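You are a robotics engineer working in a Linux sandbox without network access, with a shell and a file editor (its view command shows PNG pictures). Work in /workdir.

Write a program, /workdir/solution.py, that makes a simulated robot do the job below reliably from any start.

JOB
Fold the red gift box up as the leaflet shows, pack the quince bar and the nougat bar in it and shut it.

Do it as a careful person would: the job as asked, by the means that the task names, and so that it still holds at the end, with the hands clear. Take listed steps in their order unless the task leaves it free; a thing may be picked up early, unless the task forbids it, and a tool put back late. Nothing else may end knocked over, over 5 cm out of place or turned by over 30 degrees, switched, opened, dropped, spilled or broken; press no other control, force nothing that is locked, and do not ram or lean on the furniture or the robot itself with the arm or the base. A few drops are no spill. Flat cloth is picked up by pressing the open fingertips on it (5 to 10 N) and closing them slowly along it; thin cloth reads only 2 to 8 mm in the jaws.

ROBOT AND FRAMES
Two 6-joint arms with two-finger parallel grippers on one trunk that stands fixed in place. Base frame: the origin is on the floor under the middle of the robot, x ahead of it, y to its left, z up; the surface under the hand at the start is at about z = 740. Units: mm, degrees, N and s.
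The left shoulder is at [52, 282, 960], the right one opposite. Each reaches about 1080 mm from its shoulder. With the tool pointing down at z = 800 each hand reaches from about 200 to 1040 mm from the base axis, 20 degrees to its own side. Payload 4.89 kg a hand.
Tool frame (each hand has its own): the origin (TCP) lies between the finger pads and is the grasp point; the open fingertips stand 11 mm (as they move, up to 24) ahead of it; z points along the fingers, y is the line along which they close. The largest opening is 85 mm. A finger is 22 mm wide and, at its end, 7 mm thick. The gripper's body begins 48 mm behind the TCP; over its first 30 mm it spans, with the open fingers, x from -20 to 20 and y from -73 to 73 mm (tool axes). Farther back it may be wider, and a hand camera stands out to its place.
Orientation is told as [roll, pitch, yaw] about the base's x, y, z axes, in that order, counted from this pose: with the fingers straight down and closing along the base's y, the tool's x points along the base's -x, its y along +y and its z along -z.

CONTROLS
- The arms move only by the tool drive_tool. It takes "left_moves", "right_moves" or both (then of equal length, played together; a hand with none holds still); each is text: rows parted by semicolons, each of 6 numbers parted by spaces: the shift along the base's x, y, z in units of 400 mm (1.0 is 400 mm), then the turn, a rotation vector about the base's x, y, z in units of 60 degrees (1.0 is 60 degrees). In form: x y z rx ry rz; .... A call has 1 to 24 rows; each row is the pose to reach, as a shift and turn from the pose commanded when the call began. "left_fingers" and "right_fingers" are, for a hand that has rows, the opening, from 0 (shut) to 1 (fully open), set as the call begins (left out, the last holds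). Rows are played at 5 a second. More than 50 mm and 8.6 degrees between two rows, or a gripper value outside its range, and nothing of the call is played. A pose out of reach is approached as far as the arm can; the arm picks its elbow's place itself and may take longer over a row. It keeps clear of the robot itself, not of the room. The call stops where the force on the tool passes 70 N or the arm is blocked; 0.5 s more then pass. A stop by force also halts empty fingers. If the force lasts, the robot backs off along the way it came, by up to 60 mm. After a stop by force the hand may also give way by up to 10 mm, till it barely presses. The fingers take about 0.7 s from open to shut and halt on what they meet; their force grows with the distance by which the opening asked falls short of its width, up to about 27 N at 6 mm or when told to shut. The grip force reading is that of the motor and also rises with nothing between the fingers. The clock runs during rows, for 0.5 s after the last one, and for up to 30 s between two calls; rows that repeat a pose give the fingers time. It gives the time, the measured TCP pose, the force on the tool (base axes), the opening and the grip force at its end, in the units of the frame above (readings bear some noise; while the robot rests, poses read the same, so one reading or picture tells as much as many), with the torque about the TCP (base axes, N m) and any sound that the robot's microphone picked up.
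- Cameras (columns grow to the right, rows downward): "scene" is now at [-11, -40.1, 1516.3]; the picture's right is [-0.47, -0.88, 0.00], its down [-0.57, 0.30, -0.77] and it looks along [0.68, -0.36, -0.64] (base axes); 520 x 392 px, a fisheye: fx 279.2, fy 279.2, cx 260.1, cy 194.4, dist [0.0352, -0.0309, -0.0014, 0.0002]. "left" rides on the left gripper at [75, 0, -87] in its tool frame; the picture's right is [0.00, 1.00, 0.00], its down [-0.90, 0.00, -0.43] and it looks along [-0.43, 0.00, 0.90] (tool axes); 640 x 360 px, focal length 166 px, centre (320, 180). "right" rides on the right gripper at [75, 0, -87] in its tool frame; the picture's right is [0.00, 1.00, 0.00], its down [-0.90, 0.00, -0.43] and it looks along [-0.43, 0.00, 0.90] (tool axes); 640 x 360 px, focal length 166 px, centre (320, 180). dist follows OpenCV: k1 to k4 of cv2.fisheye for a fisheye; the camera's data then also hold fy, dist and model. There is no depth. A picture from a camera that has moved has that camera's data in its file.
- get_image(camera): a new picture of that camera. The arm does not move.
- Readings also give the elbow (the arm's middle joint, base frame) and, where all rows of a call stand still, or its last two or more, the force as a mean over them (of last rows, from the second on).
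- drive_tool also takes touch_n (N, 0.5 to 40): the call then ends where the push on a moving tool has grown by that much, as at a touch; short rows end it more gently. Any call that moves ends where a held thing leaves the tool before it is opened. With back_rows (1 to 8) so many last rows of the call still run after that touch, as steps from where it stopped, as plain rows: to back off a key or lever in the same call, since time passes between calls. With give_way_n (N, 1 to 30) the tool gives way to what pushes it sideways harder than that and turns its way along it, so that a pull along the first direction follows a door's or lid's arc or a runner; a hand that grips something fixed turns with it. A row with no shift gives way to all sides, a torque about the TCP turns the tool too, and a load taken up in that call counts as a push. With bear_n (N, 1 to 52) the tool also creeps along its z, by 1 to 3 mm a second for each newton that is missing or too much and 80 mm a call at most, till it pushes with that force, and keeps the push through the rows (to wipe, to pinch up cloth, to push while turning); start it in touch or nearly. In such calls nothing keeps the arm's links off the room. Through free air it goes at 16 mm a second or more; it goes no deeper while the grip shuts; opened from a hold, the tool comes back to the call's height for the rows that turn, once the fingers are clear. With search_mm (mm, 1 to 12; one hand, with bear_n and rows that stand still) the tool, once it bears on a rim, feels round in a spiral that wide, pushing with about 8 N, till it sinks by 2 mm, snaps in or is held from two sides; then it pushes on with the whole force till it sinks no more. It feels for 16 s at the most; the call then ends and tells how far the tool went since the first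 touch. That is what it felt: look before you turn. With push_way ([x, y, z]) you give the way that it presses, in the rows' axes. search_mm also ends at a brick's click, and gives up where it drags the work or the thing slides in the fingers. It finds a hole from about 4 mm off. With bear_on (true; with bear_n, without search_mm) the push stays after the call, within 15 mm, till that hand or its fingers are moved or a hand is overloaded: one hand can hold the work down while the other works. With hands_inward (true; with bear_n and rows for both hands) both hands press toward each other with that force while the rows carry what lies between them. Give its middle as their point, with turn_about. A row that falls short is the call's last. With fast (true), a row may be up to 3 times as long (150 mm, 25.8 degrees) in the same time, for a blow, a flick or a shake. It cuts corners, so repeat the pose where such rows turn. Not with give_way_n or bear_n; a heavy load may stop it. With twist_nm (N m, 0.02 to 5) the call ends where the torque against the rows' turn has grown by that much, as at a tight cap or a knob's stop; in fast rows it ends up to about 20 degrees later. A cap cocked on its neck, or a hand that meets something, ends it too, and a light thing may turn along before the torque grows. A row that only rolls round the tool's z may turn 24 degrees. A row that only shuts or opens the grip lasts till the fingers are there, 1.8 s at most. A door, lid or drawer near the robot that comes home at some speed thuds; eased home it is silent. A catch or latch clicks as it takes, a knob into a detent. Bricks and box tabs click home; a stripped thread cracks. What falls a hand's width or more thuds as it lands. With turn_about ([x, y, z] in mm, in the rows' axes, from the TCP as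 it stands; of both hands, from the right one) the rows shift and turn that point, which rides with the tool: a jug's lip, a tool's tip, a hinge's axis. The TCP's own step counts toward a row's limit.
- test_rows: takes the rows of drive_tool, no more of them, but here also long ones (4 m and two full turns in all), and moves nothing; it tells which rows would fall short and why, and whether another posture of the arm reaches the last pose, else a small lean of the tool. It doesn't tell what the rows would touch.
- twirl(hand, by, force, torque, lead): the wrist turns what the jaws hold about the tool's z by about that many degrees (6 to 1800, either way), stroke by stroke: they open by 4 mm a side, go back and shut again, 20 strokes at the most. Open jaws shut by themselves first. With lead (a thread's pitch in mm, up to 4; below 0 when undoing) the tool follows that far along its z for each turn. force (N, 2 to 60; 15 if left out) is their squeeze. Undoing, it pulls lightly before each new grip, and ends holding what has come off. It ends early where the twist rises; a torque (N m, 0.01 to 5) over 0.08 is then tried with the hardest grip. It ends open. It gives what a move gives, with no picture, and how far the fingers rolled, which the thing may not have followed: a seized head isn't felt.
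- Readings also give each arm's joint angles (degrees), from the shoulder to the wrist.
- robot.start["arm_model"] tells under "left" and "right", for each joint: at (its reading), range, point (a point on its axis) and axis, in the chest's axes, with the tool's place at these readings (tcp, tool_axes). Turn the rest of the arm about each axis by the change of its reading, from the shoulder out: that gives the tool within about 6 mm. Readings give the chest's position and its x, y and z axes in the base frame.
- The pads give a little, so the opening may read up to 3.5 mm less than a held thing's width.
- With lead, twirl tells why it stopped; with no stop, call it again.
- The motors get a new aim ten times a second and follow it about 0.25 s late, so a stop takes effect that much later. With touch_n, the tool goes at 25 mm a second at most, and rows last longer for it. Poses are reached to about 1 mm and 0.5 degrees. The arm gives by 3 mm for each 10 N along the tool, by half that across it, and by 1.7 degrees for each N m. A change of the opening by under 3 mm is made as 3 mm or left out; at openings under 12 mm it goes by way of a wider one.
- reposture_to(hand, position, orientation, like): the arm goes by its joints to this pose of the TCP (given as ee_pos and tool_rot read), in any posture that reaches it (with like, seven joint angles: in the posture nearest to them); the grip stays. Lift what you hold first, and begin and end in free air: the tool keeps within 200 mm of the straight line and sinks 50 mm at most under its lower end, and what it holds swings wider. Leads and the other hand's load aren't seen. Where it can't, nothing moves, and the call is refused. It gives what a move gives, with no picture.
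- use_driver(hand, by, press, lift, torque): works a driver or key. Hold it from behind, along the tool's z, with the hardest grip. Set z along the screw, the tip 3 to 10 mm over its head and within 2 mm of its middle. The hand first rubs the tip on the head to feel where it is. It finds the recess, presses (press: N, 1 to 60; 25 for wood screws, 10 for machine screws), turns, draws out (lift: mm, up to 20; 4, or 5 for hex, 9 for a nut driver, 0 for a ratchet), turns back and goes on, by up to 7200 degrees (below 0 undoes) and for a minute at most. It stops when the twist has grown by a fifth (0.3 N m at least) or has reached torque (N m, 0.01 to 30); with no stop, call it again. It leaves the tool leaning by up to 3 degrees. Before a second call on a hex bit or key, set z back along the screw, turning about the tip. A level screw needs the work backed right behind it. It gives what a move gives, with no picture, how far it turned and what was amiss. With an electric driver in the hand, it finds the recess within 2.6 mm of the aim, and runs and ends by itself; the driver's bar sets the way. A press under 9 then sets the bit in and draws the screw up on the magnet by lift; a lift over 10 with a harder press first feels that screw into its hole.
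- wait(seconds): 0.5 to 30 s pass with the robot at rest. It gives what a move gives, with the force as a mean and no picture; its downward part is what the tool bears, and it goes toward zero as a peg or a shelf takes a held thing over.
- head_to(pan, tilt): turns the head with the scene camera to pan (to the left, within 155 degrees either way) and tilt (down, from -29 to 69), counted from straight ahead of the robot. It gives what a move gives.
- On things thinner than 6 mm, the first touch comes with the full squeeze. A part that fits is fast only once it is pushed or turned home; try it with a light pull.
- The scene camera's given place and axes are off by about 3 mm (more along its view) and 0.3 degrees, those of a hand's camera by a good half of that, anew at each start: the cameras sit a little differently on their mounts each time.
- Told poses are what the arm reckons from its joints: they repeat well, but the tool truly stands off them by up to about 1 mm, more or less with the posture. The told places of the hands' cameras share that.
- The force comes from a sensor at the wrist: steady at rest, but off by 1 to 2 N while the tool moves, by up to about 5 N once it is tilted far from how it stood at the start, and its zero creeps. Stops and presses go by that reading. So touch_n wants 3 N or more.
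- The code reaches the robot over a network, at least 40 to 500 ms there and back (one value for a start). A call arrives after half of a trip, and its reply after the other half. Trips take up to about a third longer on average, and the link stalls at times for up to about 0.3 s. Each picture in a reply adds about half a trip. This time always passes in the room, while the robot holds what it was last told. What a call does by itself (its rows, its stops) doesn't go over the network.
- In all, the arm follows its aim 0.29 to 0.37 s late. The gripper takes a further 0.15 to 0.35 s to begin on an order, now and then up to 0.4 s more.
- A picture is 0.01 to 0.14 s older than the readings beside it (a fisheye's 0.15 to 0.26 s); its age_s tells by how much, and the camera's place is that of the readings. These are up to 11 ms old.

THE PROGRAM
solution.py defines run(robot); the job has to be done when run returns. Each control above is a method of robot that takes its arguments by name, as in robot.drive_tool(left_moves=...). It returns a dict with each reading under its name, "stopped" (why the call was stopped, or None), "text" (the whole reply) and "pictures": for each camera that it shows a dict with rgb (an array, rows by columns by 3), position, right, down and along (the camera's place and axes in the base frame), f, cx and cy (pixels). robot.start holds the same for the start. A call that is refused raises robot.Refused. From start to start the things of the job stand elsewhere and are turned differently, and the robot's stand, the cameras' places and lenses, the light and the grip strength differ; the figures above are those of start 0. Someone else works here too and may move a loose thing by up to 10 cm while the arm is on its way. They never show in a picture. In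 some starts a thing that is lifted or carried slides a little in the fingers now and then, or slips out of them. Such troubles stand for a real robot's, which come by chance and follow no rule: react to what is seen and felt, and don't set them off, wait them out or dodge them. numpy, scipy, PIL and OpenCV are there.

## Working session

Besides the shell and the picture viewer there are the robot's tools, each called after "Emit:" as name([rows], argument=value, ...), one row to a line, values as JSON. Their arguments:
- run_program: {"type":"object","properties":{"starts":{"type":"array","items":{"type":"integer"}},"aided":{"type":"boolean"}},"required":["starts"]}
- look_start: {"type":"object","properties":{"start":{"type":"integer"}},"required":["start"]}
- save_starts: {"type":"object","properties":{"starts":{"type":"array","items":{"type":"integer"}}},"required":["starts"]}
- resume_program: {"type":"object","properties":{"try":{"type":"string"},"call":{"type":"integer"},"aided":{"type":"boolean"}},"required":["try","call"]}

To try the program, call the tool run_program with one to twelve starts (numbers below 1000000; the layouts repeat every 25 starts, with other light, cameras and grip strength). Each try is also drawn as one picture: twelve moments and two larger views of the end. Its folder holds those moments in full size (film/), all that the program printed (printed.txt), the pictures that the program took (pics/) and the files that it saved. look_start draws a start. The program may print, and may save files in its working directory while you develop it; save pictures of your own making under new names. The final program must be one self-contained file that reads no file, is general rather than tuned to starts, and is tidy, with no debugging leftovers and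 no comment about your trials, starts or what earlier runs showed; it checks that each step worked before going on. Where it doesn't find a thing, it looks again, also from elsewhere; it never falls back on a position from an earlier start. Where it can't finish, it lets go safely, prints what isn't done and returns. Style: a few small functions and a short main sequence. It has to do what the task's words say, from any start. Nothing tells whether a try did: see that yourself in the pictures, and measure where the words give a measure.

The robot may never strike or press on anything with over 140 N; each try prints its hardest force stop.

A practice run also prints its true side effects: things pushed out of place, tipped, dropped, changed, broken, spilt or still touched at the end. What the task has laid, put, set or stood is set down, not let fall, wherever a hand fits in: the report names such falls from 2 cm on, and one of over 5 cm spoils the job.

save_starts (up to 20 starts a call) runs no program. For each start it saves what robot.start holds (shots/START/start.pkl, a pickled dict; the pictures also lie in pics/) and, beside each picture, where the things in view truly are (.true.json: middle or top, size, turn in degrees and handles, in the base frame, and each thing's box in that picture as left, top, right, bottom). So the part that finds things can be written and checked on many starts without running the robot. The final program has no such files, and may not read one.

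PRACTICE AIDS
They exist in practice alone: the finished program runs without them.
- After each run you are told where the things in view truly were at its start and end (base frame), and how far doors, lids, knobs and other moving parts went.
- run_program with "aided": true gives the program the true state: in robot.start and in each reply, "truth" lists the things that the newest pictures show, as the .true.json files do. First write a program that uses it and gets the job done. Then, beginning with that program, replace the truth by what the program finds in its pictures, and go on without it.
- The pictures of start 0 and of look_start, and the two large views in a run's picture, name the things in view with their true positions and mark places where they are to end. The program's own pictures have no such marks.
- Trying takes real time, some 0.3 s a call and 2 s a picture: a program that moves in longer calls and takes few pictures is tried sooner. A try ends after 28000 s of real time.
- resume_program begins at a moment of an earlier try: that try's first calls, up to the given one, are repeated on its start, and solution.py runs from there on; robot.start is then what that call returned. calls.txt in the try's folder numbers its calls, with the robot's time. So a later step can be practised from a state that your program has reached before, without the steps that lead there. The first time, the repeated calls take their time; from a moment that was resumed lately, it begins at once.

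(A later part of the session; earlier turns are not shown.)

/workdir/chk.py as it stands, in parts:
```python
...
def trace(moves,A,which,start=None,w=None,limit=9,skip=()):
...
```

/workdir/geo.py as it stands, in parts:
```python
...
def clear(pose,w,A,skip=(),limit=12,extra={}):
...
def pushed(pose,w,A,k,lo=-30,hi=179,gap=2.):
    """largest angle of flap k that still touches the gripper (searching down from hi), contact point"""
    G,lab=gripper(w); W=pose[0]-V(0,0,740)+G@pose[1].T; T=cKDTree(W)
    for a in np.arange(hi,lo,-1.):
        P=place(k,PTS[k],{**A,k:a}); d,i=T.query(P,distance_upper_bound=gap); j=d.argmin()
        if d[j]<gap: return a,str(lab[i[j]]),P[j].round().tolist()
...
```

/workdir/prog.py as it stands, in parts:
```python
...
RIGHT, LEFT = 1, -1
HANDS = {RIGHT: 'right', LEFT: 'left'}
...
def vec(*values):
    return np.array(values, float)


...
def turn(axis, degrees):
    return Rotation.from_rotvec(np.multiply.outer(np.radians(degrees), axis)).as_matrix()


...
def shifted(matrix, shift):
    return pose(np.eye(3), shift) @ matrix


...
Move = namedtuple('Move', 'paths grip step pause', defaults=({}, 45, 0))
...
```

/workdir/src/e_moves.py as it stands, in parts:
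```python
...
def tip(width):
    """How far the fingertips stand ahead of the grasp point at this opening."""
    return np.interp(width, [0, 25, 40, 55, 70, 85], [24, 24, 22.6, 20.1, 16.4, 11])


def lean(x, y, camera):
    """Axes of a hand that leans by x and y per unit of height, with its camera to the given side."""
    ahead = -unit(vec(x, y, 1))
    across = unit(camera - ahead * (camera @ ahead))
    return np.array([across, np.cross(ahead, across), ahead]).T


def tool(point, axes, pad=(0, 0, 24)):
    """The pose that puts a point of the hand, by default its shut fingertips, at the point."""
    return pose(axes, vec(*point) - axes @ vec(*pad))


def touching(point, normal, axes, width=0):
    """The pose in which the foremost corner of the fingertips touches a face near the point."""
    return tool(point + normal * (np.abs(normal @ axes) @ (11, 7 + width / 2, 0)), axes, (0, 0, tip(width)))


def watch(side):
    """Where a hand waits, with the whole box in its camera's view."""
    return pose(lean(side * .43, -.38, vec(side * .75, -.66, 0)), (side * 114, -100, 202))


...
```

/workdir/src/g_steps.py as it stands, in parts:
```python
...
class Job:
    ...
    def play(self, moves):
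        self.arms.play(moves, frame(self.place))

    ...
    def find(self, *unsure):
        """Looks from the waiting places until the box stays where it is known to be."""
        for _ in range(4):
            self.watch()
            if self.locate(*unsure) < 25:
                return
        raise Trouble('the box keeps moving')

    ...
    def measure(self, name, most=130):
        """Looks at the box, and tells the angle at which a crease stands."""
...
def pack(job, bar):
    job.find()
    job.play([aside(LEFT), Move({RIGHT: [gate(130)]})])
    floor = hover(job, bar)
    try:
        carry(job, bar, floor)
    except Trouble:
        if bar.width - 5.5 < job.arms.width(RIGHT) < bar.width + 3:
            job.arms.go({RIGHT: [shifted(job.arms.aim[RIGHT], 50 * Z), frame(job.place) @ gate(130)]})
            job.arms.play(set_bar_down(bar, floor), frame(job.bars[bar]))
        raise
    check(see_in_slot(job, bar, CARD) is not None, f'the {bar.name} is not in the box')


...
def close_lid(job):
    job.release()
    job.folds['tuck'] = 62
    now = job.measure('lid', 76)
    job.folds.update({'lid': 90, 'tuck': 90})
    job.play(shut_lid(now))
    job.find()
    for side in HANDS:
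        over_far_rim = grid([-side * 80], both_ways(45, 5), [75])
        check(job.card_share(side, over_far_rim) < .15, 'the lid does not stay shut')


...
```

```bash
cd /workdir && cat src/c_vision.py dev.py build.sh lg.sh && cat q7.py chk.py geo.py
```

```text
# ---------------------------------------------------------------- seeing

def sample(picture, image, points):
    """The image's values where these points show in the picture; NaN where they do not."""
    axes = np.array([picture['right'], picture['down'], picture['along']])
    x, y, z = np.moveaxis((points - picture['position']) @ axes.T, -1, 0)
    if picture.get('model') == 'fisheye':
        radius = np.hypot(x, y) + 1e-9
        angle = np.minimum(np.arctan2(radius, z), 1.4)
        scale = angle * np.polyval([*picture['dist'][::-1], 1], angle ** 2) / radius
    else:
        scale = 1 / np.maximum(z, 1e-3)
    row = picture['cy'] + picture.get('fy', picture['f']) * y * scale - .5
    column = picture['cx'] + picture['f'] * x * scale - .5
    return ndimage.map_coordinates(image, [row, column], order=1, cval=np.nan)


def tinted(pictures, tint):
    """Each picture with how much of a tint its pixels have; the black grippers are left unknown."""
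    views = []
    for picture in pictures:
        rgb = cv2.GaussianBlur(picture['rgb'].astype(np.float32), (0, 0), .8)
        light = rgb.max(axis=2)
        image = tint(*np.moveaxis(rgb, 2, 0) / (light + 10))
        image[(light < .22 * np.percentile(light, 85)) & (np.ptp(rgb, axis=2) < .4 * (light + 10))] = np.nan
        views.append((picture, image))
    return views


def red(r, g, b):
    return np.clip((r - g - np.maximum(g - b, 0)) / .4, 0, 1)


def yellow(r, g, b):
    return np.clip((np.minimum(r, g * 1.2) - b - .15) / .45, 0, 1)


def green(r, g, b):
    return np.clip((g - r) / .35, 0, 1)


def greenish(r, g, b):
    return g / (r + .02)


def pale(r, g, b):
    return np.clip((b - .3) / .4, 0, 1)


def contrast(views, outline, frames, depth):
    """For each frame, by how much the tint falls across the outline, as a mean over its points."""
    points, normals = outline
    reach = normals * depth * np.resize([1, .35, .7], len(points))[:, None]
    inside, outside = apply(frames, points - reach), apply(frames, points + reach)
    return sum(np.nan_to_num(sample(*view, inside) - sample(*view, outside)).mean(-1) for view in views)


def fit(views, outline, guess, span, swing, step, leads=1):
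    """The place (x, y, yaw) round the guess where the outline fits best, and its contrast there."""
    per_mm = 45 / np.linalg.norm(outline[0][:, :2], axis=1).max()
    places = guess + grid(both_ways(span, step), both_ways(span, step), both_ways(swing, step * per_mm))
    some = tuple(part[::4 if step > 6 else 1] for part in outline)
    scores = np.concatenate([contrast(views, some, frame(chunk), max(4, 1.3 * step))
                             for chunk in np.array_split(places, len(places) // 2000 + 1)])
    if step < .6:
        return places[scores.argmax()], scores.max()
    fits = []
    for _ in range(leads):
        lead = places[scores.argmax()]
        fits.append(fit(views, outline, lead, 1.3 * step, 1.3 * step * per_mm, step / 3))
        scores[np.linalg.norm((places - lead) / (1, 1, per_mm), axis=1) < 3 * step] = -1
    return max(fits, key=lambda found: found[1])


Bar = namedtuple('Bar', 'name length width height tint slot')
BARS = Bar('quince bar', 95, 40, 18, yellow, -27), Bar('nougat bar', 90, 36, 17, green, 30)
BOARD = 8


def bar_outline(bar, floor):
    """The bar's upper and lower edges, and those of its white label."""
    corners = rectangle(-.5, .5, -.5, .5) * (bar.length, bar.width)
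    label = border(corners * (.6, .8), floor + bar.height, 3)
    parts = border(corners, floor + bar.height, 6), border(corners, floor, 6), (label[0], -label[1])
    return tuple(map(np.vstack, zip(*parts)))


def find_edge(pictures, box, yaw=None):
    """The table's edge between the robot and the box, as a place with y pointing onto the table."""
    views = tinted(pictures, pale)
    line = np.outer(both_ways(330, 10), X), np.tile(-Y, (67, 1))
    yaws, distances = grid(np.arange(-160, -20, 1.) if yaw is None else [yaw], np.arange(-30, 400, 5.)).T
    places = np.stack([box[0] + distances * sin(yaws), box[1] - distances * cos(yaws), yaws], -1)
    return fit(views, line, places[contrast(views, line, frame(places), 10).argmax()], 4, 1.5, 2)


# ======================= dev hooks =======================
import pickle, time as _time
np.set_printoptions(precision=1,suppress=True,linewidth=250)
TRUTH={}; LOG=open('log.txt','w'); STATE={}
def log(*a): print(*a,file=LOG,flush=True)
def _pictures(self,*cams):
    out=[]
    for c in cams:
        r=self.robot.get_image(camera=c); out.append(r['pictures'][c])
        if c!='right' or len(cams)==1: TRUTH.clear()
        TRUTH.update({t['name'].replace('red gift box ',''):t for t in r.get('truth',[])})
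    return out
Arms.pictures=_pictures
def true_place():
    b=TRUTH.get('red gift box')
    if not b: return None
    yaw=b['yaw']
    for a,c in(('left inner wall','right inner wall'),):
        if a in TRUTH and c in TRUTH and abs(TRUTH.get('left outer wall',{}).get('now',9))<3 and abs(TRUTH.get('right outer wall',{}).get('now',9))<3:
            d=np.subtract(TRUTH[c]['centre'],TRUTH[a]['centre']); yaw=yaw+wrap(np.degrees(np.arctan2(d[1],d[0]))-yaw,180)
    return vec(*b['centre'][:2],yaw)
def angles(): return ' '.join('%s=%.0f'%(''.join(w[0] for w in n.split()),t['now']) for n,t in sorted(TRUTH.items()) if abs(t.get('now',0))>2.5)
_look=Job.look
def look(self):
    _look(self)
    if TRUTH and self.folds: TRUTH.update({t['name'].replace('red gift box ',''):t for t in self.arms.robot.get_image(camera='scene').get('truth',[])})
    STATE.setdefault('looks',[]).append((self.arms.reading['time'],dict(self.folds),self.place,{k:{a:b for a,b in v.items() if a in('now','centre','yaw')} for k,v in TRUTH.items()},[{k:v for k,v in p.items() if k!='rgb'} for p in self.pictures],self.holder))
    pickle.dump(STATE['looks'],open('looks.pkl','wb'))
Job.look=look
def report(self,what):
    t=true_place(); sc=contrast(self.views,box_outline(self.folds),frame(self.place),4)
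    e=None if t is None else (self.place-t)@frame(t)[:3,:3]
    if e is not None: e[2]=wrap(e[2])
    a=angles(); same=a==STATE.get('a'); STATE['a']=a
    log('  t%d'%self.arms.reading['time'],what,'q%.2f'%sc,'err',e,'' if same else a)
_locate=Job.locate
def locate(self,*u):
    m=_locate(self,*u); report(self,'at %s moved %.0f'%(self.place.round(),m)); return m
Job.locate=locate
_judge=Job.judge
def judge(self,o):
    o=list(o); _judge(self,o); log('    measure',*[(k,self.folds[k]) for k in o[0]])
    if self.holder: report(self,'held')
Job.judge=judge
_fs=Job.card_share
def card_share(self,*a):
    v=_fs(self,*a); log('    measure share',round(v,2)); return v
Job.card_share=card_share
_send=Arms.send
def send(self,rows,grip):
    try: return _send(self,rows,grip)
    finally:
        extra=[l for l in self.reading['text'].split('\n') if l and 'as much as was asked' not in l and 'so far' not in l and not l.startswith(('left_','right_','time','chest','head','left joints','right joints'))]
        if extra: log('   >>',self.reading['time'],' | '.join(extra)[:230])
Arms.send=send
def traced(name,after=None):
    f=globals()[name]
    def g(*a,**k):
        r=f(*a,**k); log('  ',name,*(after(a,r) if after else [r])); return r
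    globals()[name]=g
traced('plan_station'); traced('plan_bench',lambda a,r:[r,'%.0f'%a[0].leeway_for(a[3],r[None])[0]])
traced('plan_stroke',lambda a,r:[r[0].round(),*[v[0] for v in r[1].values()]]); 
traced('see_bar',lambda a,r:[a[1].name,r,[(t['centre'],t['yaw'],t.get('tilt')) for n,t in TRUTH.items() if n==a[1].name],'w',a[0].arms.width(1)])
LAST=None
_co=carry_out
def carry_out(job,name,step,*a):
    idx=[x[0] for x in STEPS].index(name)
    def logged(job,*a):
        log('#%d'%idx,name,'call',NCALL[0])
        try: step(job,*a)
        except Exception as t: log('TROUBLE',repr(t),'call',NCALL[0]); raise
    ok=_co(job,name,logged,*a)
    if job.room: pickle.dump({k:v for k,v in job.__dict__.items() if k in('folds','place','holder')}|{'room':job.room.__dict__,'bars':[job.bars[b] for b in BARS],'t':job.arms.reading['time']},open('state_%d.pkl'%idx,'wb'))
    return ok and idx!=LAST
NCALL=[0]
class Counting:
    def __init__(s,r): s.r=r; s.start=r.start; s.Refused=r.Refused
    def __getattr__(s,n):
        def f(**k): NCALL[0]+=1; return getattr(s.r,n)(**k)
        return f
_run=run
def run(robot): _run(Counting(robot))
VERBOSE=False
_send2=Arms.send
def send2(self,rows,grip):
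    try: return _send2(self,rows,grip)
    finally:
        if VERBOSE:
            r=self.reading; TRUTH.update({t['name'].replace('red gift box ',''):t for t in r.get('truth',[])}); a=angles().split(); old=STATE.get('v',[]); STATE['v']=a
            log('   . t%.0f'%r['time'],'L',np.round(r['left_ft_force']),r['left_gripper_width'],'R',np.round(r['right_ft_force']),r['right_gripper_width'],' '.join(x for x in a if x not in old))
Arms.send=send2
def resumed(robot,folder,step,**over):
    d=pickle.load(open(f'/workdir/runs/{folder}/state_{step}.pkl','rb')); job=Job(robot)
    job.room=Room.__new__(Room); job.room.__dict__.update(d['room']); job.bars=dict(zip(BARS,d['bars']))
    job.folds,job.place,job.holder=d['folds'],d['place'],d['holder']; job.__dict__.update(over); return job
def run_from(folder,step,**over):
    def run(robot):
        job=resumed(Counting(robot),folder,step,**over)
        for st in STEPS[step+1:]:
            if not carry_out(job,*st): break
    return run
def filmed(job,moves,*cams):
    for m in moves:
        job.play([m]); job.arms.pictures(*cams); t=true_place()
        log('   F',None if t is None else ((t-job.place)@frame(job.place)[:3,:3]),angles_new())
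def angles_new():
    a=angles().split(); old=STATE.get('v2',[]); STATE['v2']=a; return ' '.join(x for x in a if x not in old)
#!/bin/bash
# build.sh [extra dev code]; "final" gives the clean program
cd /workdir; cat src/[a-g]_*.py > prog.py
if [ "$1" = final ]; then cp prog.py solution.py; else cat prog.py dev.py > solution.py; echo "$1" >> solution.py; fi
python3 -m pyflakes prog.py 2>/dev/null; python3 -c "import ast;ast.parse(open('/workdir/solution.py').read())"; wc -l prog.py
#!/bin/bash
# lg.sh RUN START [from-pattern]
f=$(ls -d runs/$1_start$2)/log.txt
awk -v p="${3:-.}" '$0~p{on=1} on' $f | grep -v "plan_stroke" | sed -E 's/; the commanded pose is now the measured one//; s/ +/ /g; s/\[ /[/g; s/\. / /g' | awk '/^ measure/{printf "%s;",$0; next}{print}' | cut -c1-${W:-200}
from chk import *
A={'bw':89,'fw':90,**{k+n:90 for k in('be','fe','ow','wt','iw') for n in 'RL'}}
T=lambda t,l=0,w=0:{**A,'tuck':t,'lid':l,'wR':w,'wL':w}
trace(shut_lid(),[T(59,0,90)]*3+[T(59,55,90)]*2+[T(112,55,90),T(110,67,90),T(100,69,90)],range(8),{},limit=12)
m=list(shut_lid()); print(geo.clear((m[2].paths[-1][0][:3,3]+740*Z,m[2].paths[-1][0][:3,:3]),50,T(59,55,90),(),30))
# offline clearance of moves against the panels
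import geo,sys,numpy as np
exec(''.join(open('src/'+f).read() for f in('a_base.py','b_arms.py','c_vision.py','d_room.py','e_moves.py')))
np.set_printoptions(precision=1,suppress=True,linewidth=200)
B=frame((640,120,-110)); Bi=np.linalg.inv(B)
def trace(moves,A,which,start=None,w=None,limit=9,skip=()):
    cur={s:B@watch(s) for s in HANDS}; cur.update({s:B@p for s,p in (start or {}).items()}); W={1:85,-1:85}; W.update(w or {})
    for i,m in enumerate(moves):
        W.update(m.grip); rows=rows_through(cur,{s:[B@p for p in path] for s,path in m.paths.items()},20)
        cur={s:rows[s][-1] for s in HANDS}
        if i not in which: continue
        a=A[which.index(i)] if isinstance(A,list) else A
        for s in m.paths:
            out=[]
            for k,T in enumerate(rows[s]):
                T=Bi@T; r=geo.clear((T[:3,3]+740*Z,T[:3,:3]),W[s],a,skip,limit)
                if r: out.append('%d/%d %s'%(k+1,len(rows[s]),r))
            print('  move',i,HANDS[s],' | '.join(out[:3]+out[3:][-2:]))
if __name__=='__main__':
    print([round(float(geo.tip(w)),1) for w in(0,25,40,55,70,85)])
    E=pose(np.eye(3),(0,-60,0))
    print('raise'); trace(raise_back(E),[{},{},{'bw':55},{'bw':55},{'bw':55}],[0,1,7,9,10])
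    print('crease'); trace(crease_back(55,151),[{'bw':55}]*2+[{'bw':88}]*3,[0,2,4,5,6])
    print('front'); trace(crease_front(0,140),[{'bw':88}]*2+[{'bw':88,'fw':88}]*2,[0,2,5,6])
    A={'bw':88,'fw':88}
    for s,n in((1,'R'),(-1,'L')):
        print('take',s); trace([*take_wall(s),*leave_wall(s)],A,[0,3])
        m=[*fold_ear(s,1,152),*fold_ear(s,-1,145),*right_back(s),*lock_side(s)]
        A1={**A,'be'+n:88}; A2={**A1,'fe'+n:88}; A3={**A2,'ow'+n:90,'wt'+n:90,'iw'+n:90}
        print('ears',s); trace(m,[A,A1,A1,A2,A2,A2,A2,A3],[0,2,3,5,6,8,9,18],{-s:on_wall(-s)})
    A={'bw':88,'fw':88,**{k+n:90 for k in('be','fe','ow','wt','iw') for n in 'RL'}}
    print('tuck'); trace([*fold_tuck(-1),*fold_wing(-1)],[A,{**A,'tuck':60},{**A,'tuck':60},{**A,'tuck':60,'wL':93}],[0,5,6,10])
    print('wingR'); trace(fold_wing(1),[{**A,'tuck':60},{**A,'tuck':60,'wR':93}],[0,4])
    print('lid'); trace(shut_lid(),{**A,'tuck':60,'wL':93,'wR':93},[0,2],limit=15)
    for bar in BARS: print('bar'); trace(put_bar(1,bar),A,[0,1,3],w={1:bar.width})
# offline clearance checker, box frame (z=0 table)
import numpy as np, cv2
from scipy.spatial import cKDTree
from lib1 import *
def fill(poly,h=2.5):
    poly=np.array(poly,float); lo,hi=poly.min(0),poly.max(0)
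    g=np.stack(np.meshgrid(np.arange(lo[0],hi[0],h*2),np.arange(lo[1],hi[1],h*2)),-1).reshape(-1,2)
    g=g[[cv2.pointPolygonTest(poly.astype(np.float32),tuple(map(float,p)),False)>0 for p in g]]
    e=[a+(b-a)*np.linspace(0,1,int(np.linalg.norm(b-a)/h)+2)[:,None] for a,b in zip(poly,np.roll(poly,-1,0))]
    P=np.vstack([g.reshape(-1,2)]+e); return np.c_[P,np.full(len(P),.9)]
rect=lambda a,b,c,d:[(a,c),(b,c),(b,d),(a,d)]
EAR=[(88.3,58.5),(138,59.5),(140,61),(140,98.5),(116,112.3),(88.3,114)]
WING=[(82.5,119),(95,121.5),(106,129),(116,139),(125,150),(134.5,165),(134.5,202.5),(82.5,220.5)]
PAN={'base':(None,None,None,rect(-90.5,90.5,-56,56)),'fw':('base',(0,-56),-X,rect(-88.3,88.3,-116,-56)),'bw':('base',(0,56),X,rect(-88.3,88.3,56,116)),
 'lid':('bw',(0,116),X,rect(-82.5,82.5,116,225.5)),'tuck':('lid',(0,225.5),X,[(-78.5,225.5),(78.5,225.5),(78.5,257),(72,273),(57,279.5),(-57,279.5),(-72,273),(-78.5,257)])}
for s,n in((1,'R'),(-1,'L')):
    m=lambda p,sy=1:np.array(p)*[s,sy]
    PAN.update({'fe'+n:('fw',(s*88.3,0),-s*Y,m(EAR,-1)),'be'+n:('bw',(s*88.3,0),-s*Y,m(EAR)),'w'+n:('lid',(s*82.5,0),-s*Y,m(WING)),
     'ow'+n:('base',(s*90.5,0),-s*Y,m(rect(90.5,150.7,-56,56))),'wt'+n:('ow'+n,(s*150.7,0),-s*Y,m(rect(150.7,155.5,-54,54))),'iw'+n:('wt'+n,(s*155.5,0),-s*Y,m([(155.5,-53.5),(215,-50.5),(215,50.5),(155.5,53.5)]))})
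PTS={k:fill(v[3]) for k,v in PAN.items()}
def place(k,P,A):
    while PAN[k][0]:
        par,o,ax,_=PAN[k]; o=V(*o,.9); P=o+(P-o)@rv(ax,A.get(k,0)).T; k=par
    return P
def panels(A): return {k:place(k,P,A) for k,P in PTS.items()}
_G={}
def gripper(w):
    """surface points in the tool frame, labels"""
    if w in _G: return _G[w]
    t=tip(w); out=[]; lab=[]
    def slab(x0,x1,y0,y1,z,name,cap=False):
        P=fill(rect(x0,x1,y0,y1),2 if name[0]=='f' else 4)
        if not cap: P=P[(np.minimum(abs(P[:,0]-x0),abs(P[:,0]-x1))<.1)|(np.minimum(abs(P[:,1]-y0),abs(P[:,1]-y1))<.1)]
        P[:,2]=z; out.append(P); lab.extend([name]*len(P))
    for z in np.arange(t,-76,-2.):
        d=t-z; c=63+10*min(w/40,1)
        yo=np.interp(d,[0,3,6,38,46,t+65-30*w/85,t+70,t+80],[w/2+7,w/2+7,w/2+12,w/2+13,w/2+22,c,c,45+28*w/85])
        yi=w/2 if d<38 else np.interp(z,[-55,t-38],[0,w/2]); hx=np.interp(d,[39,44,60],[11,15,19])
        for g in(1,-1): slab(-hx,hx,*sorted((g*yi,g*yo)),z,('f' if d<40 else 'k')+'+-'[g<0],d==0)
    slab(-19,19,-22,22,-48,'palm',True)
    for z in np.arange(-76,-250,-4.):
        a=np.linspace(0,6.28,40); r=37.5 if z<-96 else 30
        out.append(np.c_[r*np.cos(a),42*np.sin(a),0*a+z]); lab+=['body']*40
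        if -120<z<-80: slab(30,97,-22,22,z,'cam',z>-86)
        if -127<z<-80: slab(-56,-20,-25,25,z,'block',z>-86)
    _G[w]=np.vstack(out),np.array(lab); return _G[w]
def clear(pose,w,A,skip=(),limit=12,extra={}):
    G,lab=gripper(w); W=pose[0]-V(0,0,740)+G@pose[1].T; T=cKDTree(W); res=[]
    for k,P in {**panels(A),**extra}.items():
        if k in skip: continue
        d,i=T.query(P,distance_upper_bound=limit); j=d.argmin()
        if d[j]<limit: res.append('%s:%s %.0f'%(k,lab[i[j]],d[j]))
    j=W[:,2].argmin()
    if W[j,2]<limit: res.append('table:%s %.0f'%(lab[j],W[j,2]))
    return ', '.join(res)
def pushed(pose,w,A,k,lo=-30,hi=179,gap=2.):
    """largest angle of flap k that still touches the gripper (searching down from hi), contact point"""
    G,lab=gripper(w); W=pose[0]-V(0,0,740)+G@pose[1].T; T=cKDTree(W)
    for a in np.arange(hi,lo,-1.):
        P=place(k,PTS[k],{**A,k:a}); d,i=T.query(P,distance_upper_bound=gap); j=d.argmin()
        if d[j]<gap: return a,str(lab[i[j]]),P[j].round().tolist()
def pts(pose,w): return pose[0]-V(0,0,740)+gripper(w)[0]@pose[1].T
B0=Box(0,0,0)
```

```bash
cd /workdir && grep -n "def shut_lid" -A42 src_w5/e_moves.py; ls runs | tail -30; cat mont.py; nproc
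```

```text
268:def shut_lid(side):
269-    """The other hand holds the box down. This one, astride lid and tuck, steers the tuck in and presses."""
270-    def on_rim(height):
271-        return tool((-side * 87.5, -8, height), lean(-side * .58, 0, -side * X), (-11, 0, tip(50)))
272-
273-    def astride(angle, tilt, width=33, lift=0):
274-        axes = turn(X, tilt) @ lean(0, 0, side * X)
275-        point = vec(side * 25, 56, 61) + turn(X, angle) @ (0, 1 + lift, 80.5)
276-        return tool(point, axes, (0, width / 2 * np.sign(axes[1, 1]), tip(width)))
277-
278-    behind = astride(0, -22, 85, 32)
279-    yield Move({-side: [on_rim(110), on_rim(72)]}, {-side: 50})
280-    yield Move({-side: [on_rim(56.5)]}, step=5)
281-    yield Move({side: [tool((side * 40, -20, 235), lean(side * .1, 0, side * X)), raised(behind, 65), behind]}, {side: 85})
282-    yield Move({side: [astride(angle, -22, 85) for angle in (5, 20, 34)]}, step=20)
283-    for angle, tilt, width in (40, -18, 56), (44, -2, 48), (48, 13, 40), (52, 27, 33):
284-        yield Move({side: [astride(angle, tilt, width)]}, {side: width}, pause=.2)
285-    yield Move({side: [astride(60, 35), astride(68, 43)]}, step=10, pause=.2)
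286-    yield Move({side: [astride(71, 15), astride(75, -18)]}, step=10)
287-    yield Move({side: [astride(85, -15), astride(90, -15), astride(94, -15)]}, step=8, pause=5)
288-    yield Move({side: [raised(astride(94, -15), 60)]}, step=15)
289-    yield home(side)
290-    yield home(-side, on_rim(110))
291-
020_start27
021_start2
022_start2
023_start2
024_start2
025_start2
026_start2
027_start2
028_start0
028_start13
028_start2
028_start7
029_start0
029_start13
029_start2
029_start5
030_start5
031_start0
031_start26
031_start28
031_start29
031_start30
031_start31
031_start32
031_start33
032_start0
033_start0
034_start0
035_start33
036_start29
import sys,glob,cv2,numpy as np
# usage: mont.py run pattern cols scale [x0 x1 y0 y1] 
run=sorted(glob.glob(f'runs/{sys.argv[1]}*'))[-1]; fs=sorted(glob.glob(f'{run}/pics/{sys.argv[2]}.png'))
fs=[f for f in fs if '/000_' not in f]
cols=int(sys.argv[3]); sc=float(sys.argv[4]); ims=[]
if len(sys.argv)>9: fs=eval('fs['+sys.argv[9]+']')
for f in fs:
    im=cv2.imread(f)
    if len(sys.argv)>8: x0,x1,y0,y1=map(int,sys.argv[5:9]); im=im[y0:y1,x0:x1]
    im=cv2.resize(im,None,fx=sc,fy=sc,interpolation=cv2.INTER_CUBIC); cv2.putText(im,f.split('/')[-1][:-4],(3,14),0,.5,(255,255,0),1); ims.append(im)
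H=max(i.shape[0] for i in ims);W=max(i.shape[1] for i in ims)
ims=[cv2.copyMakeBorder(i,0,H-i.shape[0],0,W-i.shape[1],0) for i in ims]
while len(ims)%cols: ims.append(ims[0]*0)
cv2.imwrite('v/a.png',np.vstack([np.hstack(ims[i:i+cols]) for i in range(0,len(ims),cols)]))
2
```

```bash
cd /workdir && python3 - <<'E'
import re
p='src/e_moves.py'; s=open(p).read()
i=s.index('def shut_lid')
s=s[:i]+'''def over_lid(y, z, tilt):
    """The open left hand, leaning back, with its rear fingertip at y and z and its front one on the lid."""
    axes = turn(X, -tilt) @ lean(0, 0, -X)
    return tool((0, y, z), axes, (0, 42.5 * np.sign(axes[1, 1]), tip(85)))


def shut_lid():
    """The left hand pushes the lid down and backs the box; the right stops it in front, then steers the tuck in.

    The tuck is bent no further than it has to be, since its spring against the front wall keeps the lid shut.
    """
    def on_tuck(lid, angle, radius=36):
        point = vec(0, 56, 61) + turn(X, lid) @ (109.5 * Z) + turn(X, lid + angle) @ (0, 1, radius)
        return touching(point, turn(X, lid + angle) @ Y, lean(0, -1.19, -Y), 50)

    def in_front(y, z):
        return touching(vec(0, y, z), -Y, lean(0, -1.19, -Y), 50)

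    behind = over_lid(168, 130, 15)
    yield Move({LEFT: [shifted(behind, (-170, -120, 30)), shifted(behind, -130 * X), behind]}, {LEFT: 85, RIGHT: 50})
    yield Move({RIGHT: [in_front(-110, 75), in_front(-72, 40)]})
    yield Move({RIGHT: [in_front(-59, 40)]}, step=5)
    yield Move({LEFT: [over_lid(115, 92, 30), over_lid(72, 51, 45)]}, step=15)
    yield Move({LEFT: [over_lid(58, 50, 41)], RIGHT: [in_front(-66, 40)]}, step=5)
    yield Move({RIGHT: [in_front(-105, 60), in_front(-105, 132), on_tuck(55, 45)]}, step=20)
    yield Move({RIGHT: [on_tuck(55, angle) for angle in (60, 75, 90, 102, 112)]}, step=10)
    yield Move({LEFT: [over_lid(58, 50, 34), over_lid(58, 50, 28)],
                RIGHT: [on_tuck(61, 112, 28), on_tuck(67, 110, 19)]}, step=4)
    yield Move({RIGHT: [in_front(-110, 110)]}, step=20)
    yield Move({LEFT: [over_lid(58, 50, tilt) for tilt in (22, 16, 10, 4)]}, step=4, pause=8)
    yield Move({LEFT: [over_lid(62, 56, 10), over_lid(66, 100, 10)]}, step=8)
    yield Move({s: [watch(s)] for s in HANDS})
'''
open(p,'w').write(s)
p='src/g_steps.py'; s=open(p).read()
s=s.replace('''    job.folds['tuck'] = 62
    now = job.measure('lid', 76)
    job.folds.update({'lid': 90, 'tuck': 90})
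    job.play(shut_lid(now))
    job.find()
''','''    job.find()
    job.folds.update({'lid': 90, 'tuck': 90})
    job.play(shut_lid())
    job.find()
''')
open(p,'w').write(s)
E
cat > q7.py <<'E'
from chk import *
A={'bw':89,'fw':90,**{k+n:90 for k in('be','fe','ow','wt','iw') for n in 'RL'}}
T=lambda t,l=0,w=0:{**A,'tuck':t,'lid':l,'wR':w,'wL':w}
trace(shut_lid(),[T(59,-5,90)]*3+[T(59,42,90)]+[T(59,54,90)]*2+[T(112,55,90),T(110,67,90),T(100,68,90),T(90,90,90),T(90,90,90),T(90,90,90)],range(12),{},limit=12)
for a in ((115,92,30),(72,51,45),(58,50,41),(58,50,34),(58,50,28),(58,50,10),(58,50,4)):
    P=over_lid(*a); print(a,geo.pushed((P[:3,3]+740*Z,P[:3,:3]),85,T(59,0,90),'lid',-20,100,1.5) if 0 else [ (l,geo.clear((P[:3,3]+740*Z,P[:3,:3]),85,T(59,l,90),('bw',),2.2)) for l in range(100,0,-1) if geo.clear((P[:3,3]+740*Z,P[:3,:3]),85,T(59,l,90),('bw',),2.2)][:1])
E
python3 q7.py; cat tp1.py | head -40; cat mock2.py
```

```text
  move 0 left 16/21 lid:f- 8, tuck:f- 10, wL:f- 8 | 17/21 lid:f- 8, tuck:f- 9, wL:f- 8 | 18/21 lid:f- 8, tuck:f- 9 | 20/21 lid:f- 8, tuck:f- 9 | 21/21 lid:f- 8, tuck:f- 9
  move 1 right 
  move 2 right 1/1 fw:f- 4
  move 3 left 5/6 lid:f- 10 | 6/6 lid:f- 1
  move 4 left 1/1 bw:f+ 1, lid:f- 1
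  move 4 right 1/1 fw:f- 10
  move 5 right 10/10 tuck:f+ 9
  move 6 right 3/5 tuck:f+ 12 | 4/5 tuck:f+ 7 | 5/5 tuck:f+ 3
  move 7 left 1/2 bw:f+ 1, lid:f- 5 | 2/2 bw:f+ 1, lid:f- 1
  move 7 right 1/2 lid:f- 8, tuck:f+ 1 | 2/2 lid:f- 11, tuck:f+ 3
  move 8 right 
  move 9 left 1/4 bw:f+ 1, lid:f+ 5 | 2/4 bw:f+ 1, lid:f+ 4 | 3/4 bw:f+ 1, lid:f+ 3 | 4/4 bw:f+ 1, lid:f- 0
  move 10 left 1/4 bw:f+ 5, lid:f+ 6 | 2/4 bw:f+ 12, lid:f+ 12
  move 11 right 
  move 11 left 
(115, 92, 30) [(18, 'lid:f- 2')]
(72, 51, 45) [(44, 'lid:f- 1')]
(58, 50, 41) [(56, 'lid:f- 1')]
(58, 50, 34) [(64, 'lid:f- 2')]
(58, 50, 28) [(71, 'lid:f- 2')]
(58, 50, 10) [(89, 'lid:f- 2')]
(58, 50, 4) [(100, 'lid:f+ 2')]
import sys,time,pickle
exec(''.join(open('src/'+f).read() for f in('a_base.py','b_arms.py','c_vision.py','d_room.py','e_moves.py','f_plan.py')))
np.set_printoptions(precision=0,suppress=True,linewidth=200)
from tr import things
def true_place(T):
    b=T['red gift box']; return vec(*b['centre'][:2],b['yaw'])
def room_of(i):
    P=pickle.load(open(f'shots/{i}/start.pkl','rb'))['pictures']; T=things(i); b=true_place(T); e,q=find_edge([P['scene']],b)
    pic=dict(P['scene']); R=Room(pic,b,e,[vec(*T[bar.name]['centre'][:2],T[bar.name]['yaw']) for bar in BARS])
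    # drop the left gripper's shadow: keep only the largest tall patch
    m=R.maps['tall']<0; cells=R.CORNER+R.CELL*grid(*map(np.arange,R.SHAPE)).reshape(*R.SHAPE,2)
    inl=(cells-e[:2])@frame(e)[:2,1]; m&=inl>400
    l,n=ndimage.label(m); m=l==1+np.argmax([(l==k+1).sum() for k in range(n)]); R.maps['tall']=R.distances(m)
    return R,b
def why(room,moves,place,first=0):
    stops=[{s:watch(s) for s in HANDS}]; idx=[-1]
    for k,move in enumerate(moves):
        for i in range(max(map(len,move.paths.values()),default=0)):
            stops.append({**stops[-1],**{s:path[min(i,len(path)-1)] for s,path in move.paths.items()}}); idx.append(k)
    stops,idx=stops[first:],idx[first:]; out=[]; B={}; low,high=JOINT_RANGES.T
    for s in HANDS:
        q,sp,B[s]=posture(s,frame(place)@np.array([t[s] for t in stops])); tr=(q-low)%360
        for n,a in(('reach',sp[:,None]),('joint',3*((high-low)/2-abs(wrap(q-(high+low)/2)))),('gap',room.gap(B[s])-BALL_RADII),('table',(np.maximum(B[s][...,2]-TABLE,-room.inland(B[s]))-BALL_RADII)[:,4:])):
            i,j=np.unravel_index(a.argmin(),a.shape); out.append((round(a.min()),HANDS[s][0]+n+str(j),idx[i]))
    a=np.linalg.norm(B[1][:,:,None]-B[-1][:,None],axis=-1)-BALL_RADII-BALL_RADII[:,None]; i,j,k=np.unravel_index(a.argmin(),a.shape); out.append((round(a.min()),'pair%d-%d'%(j,k),idx[i]))
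    return sorted(out)[:3]
if __name__=='__main__':
  for i in range(25):
    R,b=room_of(i); t0=time.time(); st=plan_station(R,b); SM=[*raise_back(R.edge[2],pose(np.eye(3),-INSET*Y)),*crease_back(R.edge[2],50,152),*crease_front(0,140),*take_wall(LEFT)]
    out=[i,b,'st',st,why(R,SM,st)[0]]; p=b; t0=time.time()
    try:
        for k in range(5):
            stop,cage=plan_stroke(R,p,st); out+=['->',stop,''.join(cage[s][0][0]+'%+d'%(cage[s][1]*cage[s][2]) for s in HANDS),'%.0f'%cage_leeway(R,way(p,stop)).min(1).max()]; p=stop
            if apart(stop,st)<1: break
    except Trouble as e: out.append(e)
    print(*out,round(time.time()-t0,1))
# kinematic dry run with perfect fake perception: python3 mock2.py 2 4 ...
import sys,pickle,numpy as np
import prog as S
from prog import *
import tp1
from tr import things
np.set_printoptions(precision=0,suppress=True)
class Fake:
    class Refused(Exception): pass
    def __init__(s,start):
        s.start=dict(start); s.st=dict(start); s.t=0; s.n=0; s.job=None
        s.p={h:pose(Rotation.from_euler('xyz',start[n+'_tool_rot'],degrees=True).as_matrix()*(-1,1,-1),start[n+'_ee_pos']) for h,n in HANDS.items()}
    def head_to(s,**k): pass
    def get_image(s,camera): return {'pictures':{camera:s.start['pictures'][camera]}}
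    def drive_tool(s,**a):
        seq={}
        for h,n in HANDS.items():
            rows=np.array([[float(v) for v in r.split()] for r in a[n+'_moves'].split(';')]); T=s.p[h]; assert len(rows)<=24
            seq[h]=pose(Rotation.from_rotvec(rows[:,3:]*60,degrees=True).as_matrix()@T[:3,:3],T[:3,3]+rows[:,:3]*400); A=np.concatenate([T[None],seq[h]])
            assert np.linalg.norm(np.diff(A[:,:3,3],axis=0),axis=1).max()<=50
            assert np.degrees(Rotation.from_matrix(A[1:,:3,:3]@A[:-1,:3,:3].swapaxes(1,2)).magnitude()).max()<=8.6
            s.p[h]=A[-1]; s.st[n+'_ee_pos']=A[-1,:3,3]
            if n+'_fingers' in a: assert 0<=a[n+'_fingers']<=1; s.st[n+'_gripper_width']=a[n+'_fingers']*85+8*(27<a[n+'_fingers']*85<33)+6*(a[n+'_fingers']==0)
            q=posture(h,A)[0]; dq=np.abs(np.diff(q,axis=0)).max(0)
            if wrap(dq).max()>35 or dq[5]>180: print('   jump',s.where(),n,dq)
        if s.job.room:
            L=s.job.room.leeway(seq)
            if L.min()<LIMIT:
                k=L.argmin(); print('   call',s.n,s.where(),k+1,'/',len(L),tp1.why(s.job.room,[Move({h:[shifted(seq[h][k],-TABLE*Z)] for h in HANDS})],vec(0,0,0),1)[0][:2])
        s.t+=len(rows)*.2+.8; s.n+=1; s.st.update(time=s.t,text='click' if 'press_side' in s.moving() else '',stopped=None); return dict(s.st)
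    def moving(s):
        f=sys._getframe()
        while f:
            if f.f_code.co_name=='play' and 'moves' in f.f_locals: return str(f.f_locals['moves'])
            f=f.f_back
        return ''
    def where(s):
        import traceback; return '>'.join(f.name for f in traceback.extract_stack() if f.filename.endswith('prog.py') and f.name not in('run','play','go','send'))
LIMIT=3
def dry(i,shift=(0,0,0)):
    start=pickle.load(open(f'shots/{i}/start.pkl','rb')); f=Fake(start); room,b=tp1.room_of(i); T=things(i)
    def survey(job):
        f.job=job; next(job.overview()); job.room=room; job.place=b+shift; job.bars={bar:vec(*T[bar.name]['centre'][:2],T[bar.name]['yaw']) for bar in BARS}
    S.STEPS[0]=('s',survey); S.Job.look=lambda s:0; S.Job.locate=lambda s,*u:0; S.find_edge=lambda *a:(None,0); S.see_bar=lambda job,bar,guess,*a:guess.copy()
    def judge(s,o):
        o=list(o)[0]; n=list(o)[0]; s.folds[n]={'back':50 if s.folds.get('back')==50 else 86,'lid':s.folds.get('lid',0)}.get(n,s.folds.get(n))
    S.Job.judge=judge; S.Job.card_share=lambda *a:0; S.tinted=lambda p,t:[0]
    print(i); S.run(f); print('  calls',f.n,'time',round(f.t))
if __name__=='__main__':
    for i in sys.argv[1:]: dry(int(i))
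```

```bash
cd /workdir && sed -i 's/over_lid(58, 50, 41)/over_lid(58, 50, 42)/; s/over_lid(58, 50, 34), over_lid(58, 50, 28)/over_lid(58, 50, 36), over_lid(58, 50, 30)/; s/over_lid(168, 130, 15)/over_lid(172, 130, 15)/; s/for tilt in (22, 16, 10, 4)/for tilt in (23, 16, 10, 4)/' src/e_moves.py && ./build.sh "
VERBOSE=True
def run(robot):
    job=resumed(Counting(robot),'031_start33',12); d=pickle.load(open('/workdir/runs/031_start33/state_13.pkl','rb')); job.folds,job.place,job.holder=d['folds'],d['place'],d['holder']
    job.hold(LEFT,[*leave_wall(LEFT),*shut_lid()])
    job.release(); job.find(); job.folds.update({'lid': 90, 'tuck': 90})
    filmed(job,shut_lid(),'scene')
    job.find()
    for side in HANDS: job.card_share(side, grid([-side * 80], both_ways(45, 5), [75]))
" && ./lg.sh 031 33 '#12' | head -30; ./lg.sh 031 29 | head -30; cat q8.py
```

```text
1221 prog.py
#12 fold the left wing call 287
 plan_bench [712.2 167.5 -94.7] 57
 measure share ('wing', -1) 0.0;#13 fold the right wing call 293
 t548 at [714 167 -95.] moved 2 q0.40 err [-0 1.6 -0.1] fw=90 liw=90 llw=91 low=90 lwt=90 riw=90 row=90 rwt=90 tf=59
 plan_bench [713.6 191.9 -105.1] 26
 t560 at [718 192 -105.] moved 4 q0.28 err [0.4 3 -0.2] bw=89 fw=90 liw=90 llw=91 low=90 lwt=90 riw=90 row=90 rwt=90 tf=59
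 measure share ('wing', 1) 0.0;#14 shut the lid call 312
 t579 at [719 193 -106.] moved 6 q0.38 err [-0.9 2.4 -0.3] bw=90 fw=90 liw=90 llw=86 low=90 lwt=90 riw=90 rlw=91 row=90 rwt=90 tf=59
 measure ('lid', -4); >> 596.5 stopped in row 3 (right hand): the held thing left the tool
 >> 603.9 stopped in row 4 (left hand): the held thing left the tool
 t618 at [725 201 -102.] moved 15 q0.29 err [-0.2 1.8 -0.4] bw=91 fw=90 liw=90 llw=89 low=90 lwt=89 l=54 riw=91 rlw=91 row=90 rwt=89 tf=20
 measure ('lid', 54);TROUBLE Trouble('the lid does not stay shut') call 339
#14 shut the lid call 341
 t624 at [725 201 -102.] moved 0 q0.34 err [0 1.5 -0.4] 
 measure ('lid', 52); t660 at [725 201 -102.] moved 1 q0.29 err [-0.2 2 -0.4] bw=91 fw=91 liw=90 llw=89 low=90 lwt=89 l=55 riw=91 rlw=91 row=90 rwt=89 tf=21
 measure ('lid', 54);TROUBLE Trouble('the lid does not stay shut') call 364
#14 shut the lid call 366
 t667 at [725 201 -103.] moved 1 q0.35 err [-0.2 1.6 -0.5] 
 measure ('lid', 54); t703 at [725 201 -102.] moved 2 q0.28 err [-0.5 1.8 0.1] 
 measure ('lid', 54);TROUBLE Trouble('the lid does not stay shut') call 389
#14 shut the lid call 391
 t709 at [725 201 -102.] moved 1 q0.34 err [-0.6 1.9 -0.2] 
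 measure ('lid', 54); t744 at [726 202 -102.] moved 2 q0.29 err [-0 1.2 0.2] 
 measure ('lid', 54);TROUBLE Trouble('the lid does not stay shut') call 414
#14 shut the lid call 416
 t750 at [726 201 -102.] moved 1 q0.35 err [0.7 1.3 0.2] 
 measure ('lid', 54); t784 at [725 203 -102.] moved 3 q0.28 err [-0.3 1.8 -0.5] 
 measure ('lid', 54);TROUBLE Trouble('the lid does not stay shut') call 439
#0 find the things call 0
#1 raise the back wall call 3
 t19 at [801 239 -172.] moved 2 q0.28 err [0.4 -0.3 -0.4] 
 plan_station [736.7 299.3 -135 ]
 t25 at [799 241 -172.] moved 3 q0.22 err [1.6 -2.3 0.3] 
 t41 at [752 267 -149.] moved 15 q0.28 err [0.5 -0 0.4] 
 t47 at [753 266 -149.] moved 2 q0.23 err [-0.1 1.2 -0.3] 
 t60 at [742 296 -137.] moved 10 q0.28 err [0.2 -0.7 0.1] 
 t66 at [744 295 -138.] moved 2 q0.23 err [0.1 0.9 -0.3] 
 t80 at [739 298 -136.] moved 3 q0.29 err [0.3 -0.3 0.1] 
 >> 118.5 stopped in row 2 (left hand): the held thing left the tool
 t128 at [735 304 -134.] moved 8 q0.24 err [-1.1 -1 -0 ] 
 measure ('back', 54);#2 crease the back wall call 57
 t131 at [735 305 -135.] moved 1 q0.27 err [-1.4 -0.8 -0.2] 
 measure ('back', 54); >> 136.1 left hand out of reach, approached as far as the arm can: row 8 (row 8: the arm would meet the other arm; short by 6.0 mm and 2.0 degrees)
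TROUBLE Trouble('a pose was out of reach') call 62
#2 crease the back wall call 64
 t143 at [735 305 -135.] moved 0 q0.14 err [-1.6 -1.2 -0.1] 
 measure ('back', 54); >> 148.1 left hand out of reach, approached as far as the arm can: row 8 (row 8: the arm would meet the other arm; short by 8.0 mm and 2.0 degrees)
TROUBLE Trouble('a pose was out of reach') call 69
#2 crease the back wall call 71
 t155 at [736 305 -135.] moved 0 q0.14 err [-1.7 -0.8 -0.1] 
 measure ('back', 54); >> 160.0 left hand out of reach, approached as far as the arm can: row 8 (row 8: the arm would meet the other arm; short by 8.0 mm and 2.0 degrees)
TROUBLE Trouble('a pose was out of reach') call 76
#2 crease the back wall call 78
 t167 at [736 305 -135.] moved 0 q0.14 err [-1.7 -0.7 -0.1] 
 measure ('back', 54); >> 171.8 left hand out of reach, approached as far as the arm can: row 8 (row 8: the arm would meet the other arm; short by 8.0 mm and 2.0 degrees)
TROUBLE Trouble('a pose was out of reach') call 83
#2 crease the back wall call 85
 t179 at [736 305 -135.] moved 0 q0.14 err [-1.8 -0.8 -0.1] 
from prog import *
np.set_printoptions(precision=0,suppress=True,linewidth=200)
def D(R,L):
    b=[posture(s,p)[2] for s,p in((1,R),(-1,L))]
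    return np.linalg.norm(b[0][:,None]-b[1][None],axis=-1)-BALL_RADII-BALL_RADII[:,None]
for pl in (735,305,-135),(674,168,-137),(666,220,-135):
  B=frame(pl); m=list(crease_back(-135,54,152))[0]
  rows=rows_through({s:B@watch(s) for s in HANDS},{s:[B@p for p in q] for s,q in m.paths.items()},45)
  d=D(rows[1][7],rows[-1][7]); print(pl,len(rows[1]),d[:6,:6].min().round(),d[6:].min().round(),d[:,6:].min().round(),[posture(-1,rows[-1][k])[0] for k in(0,4,7,9)])
```

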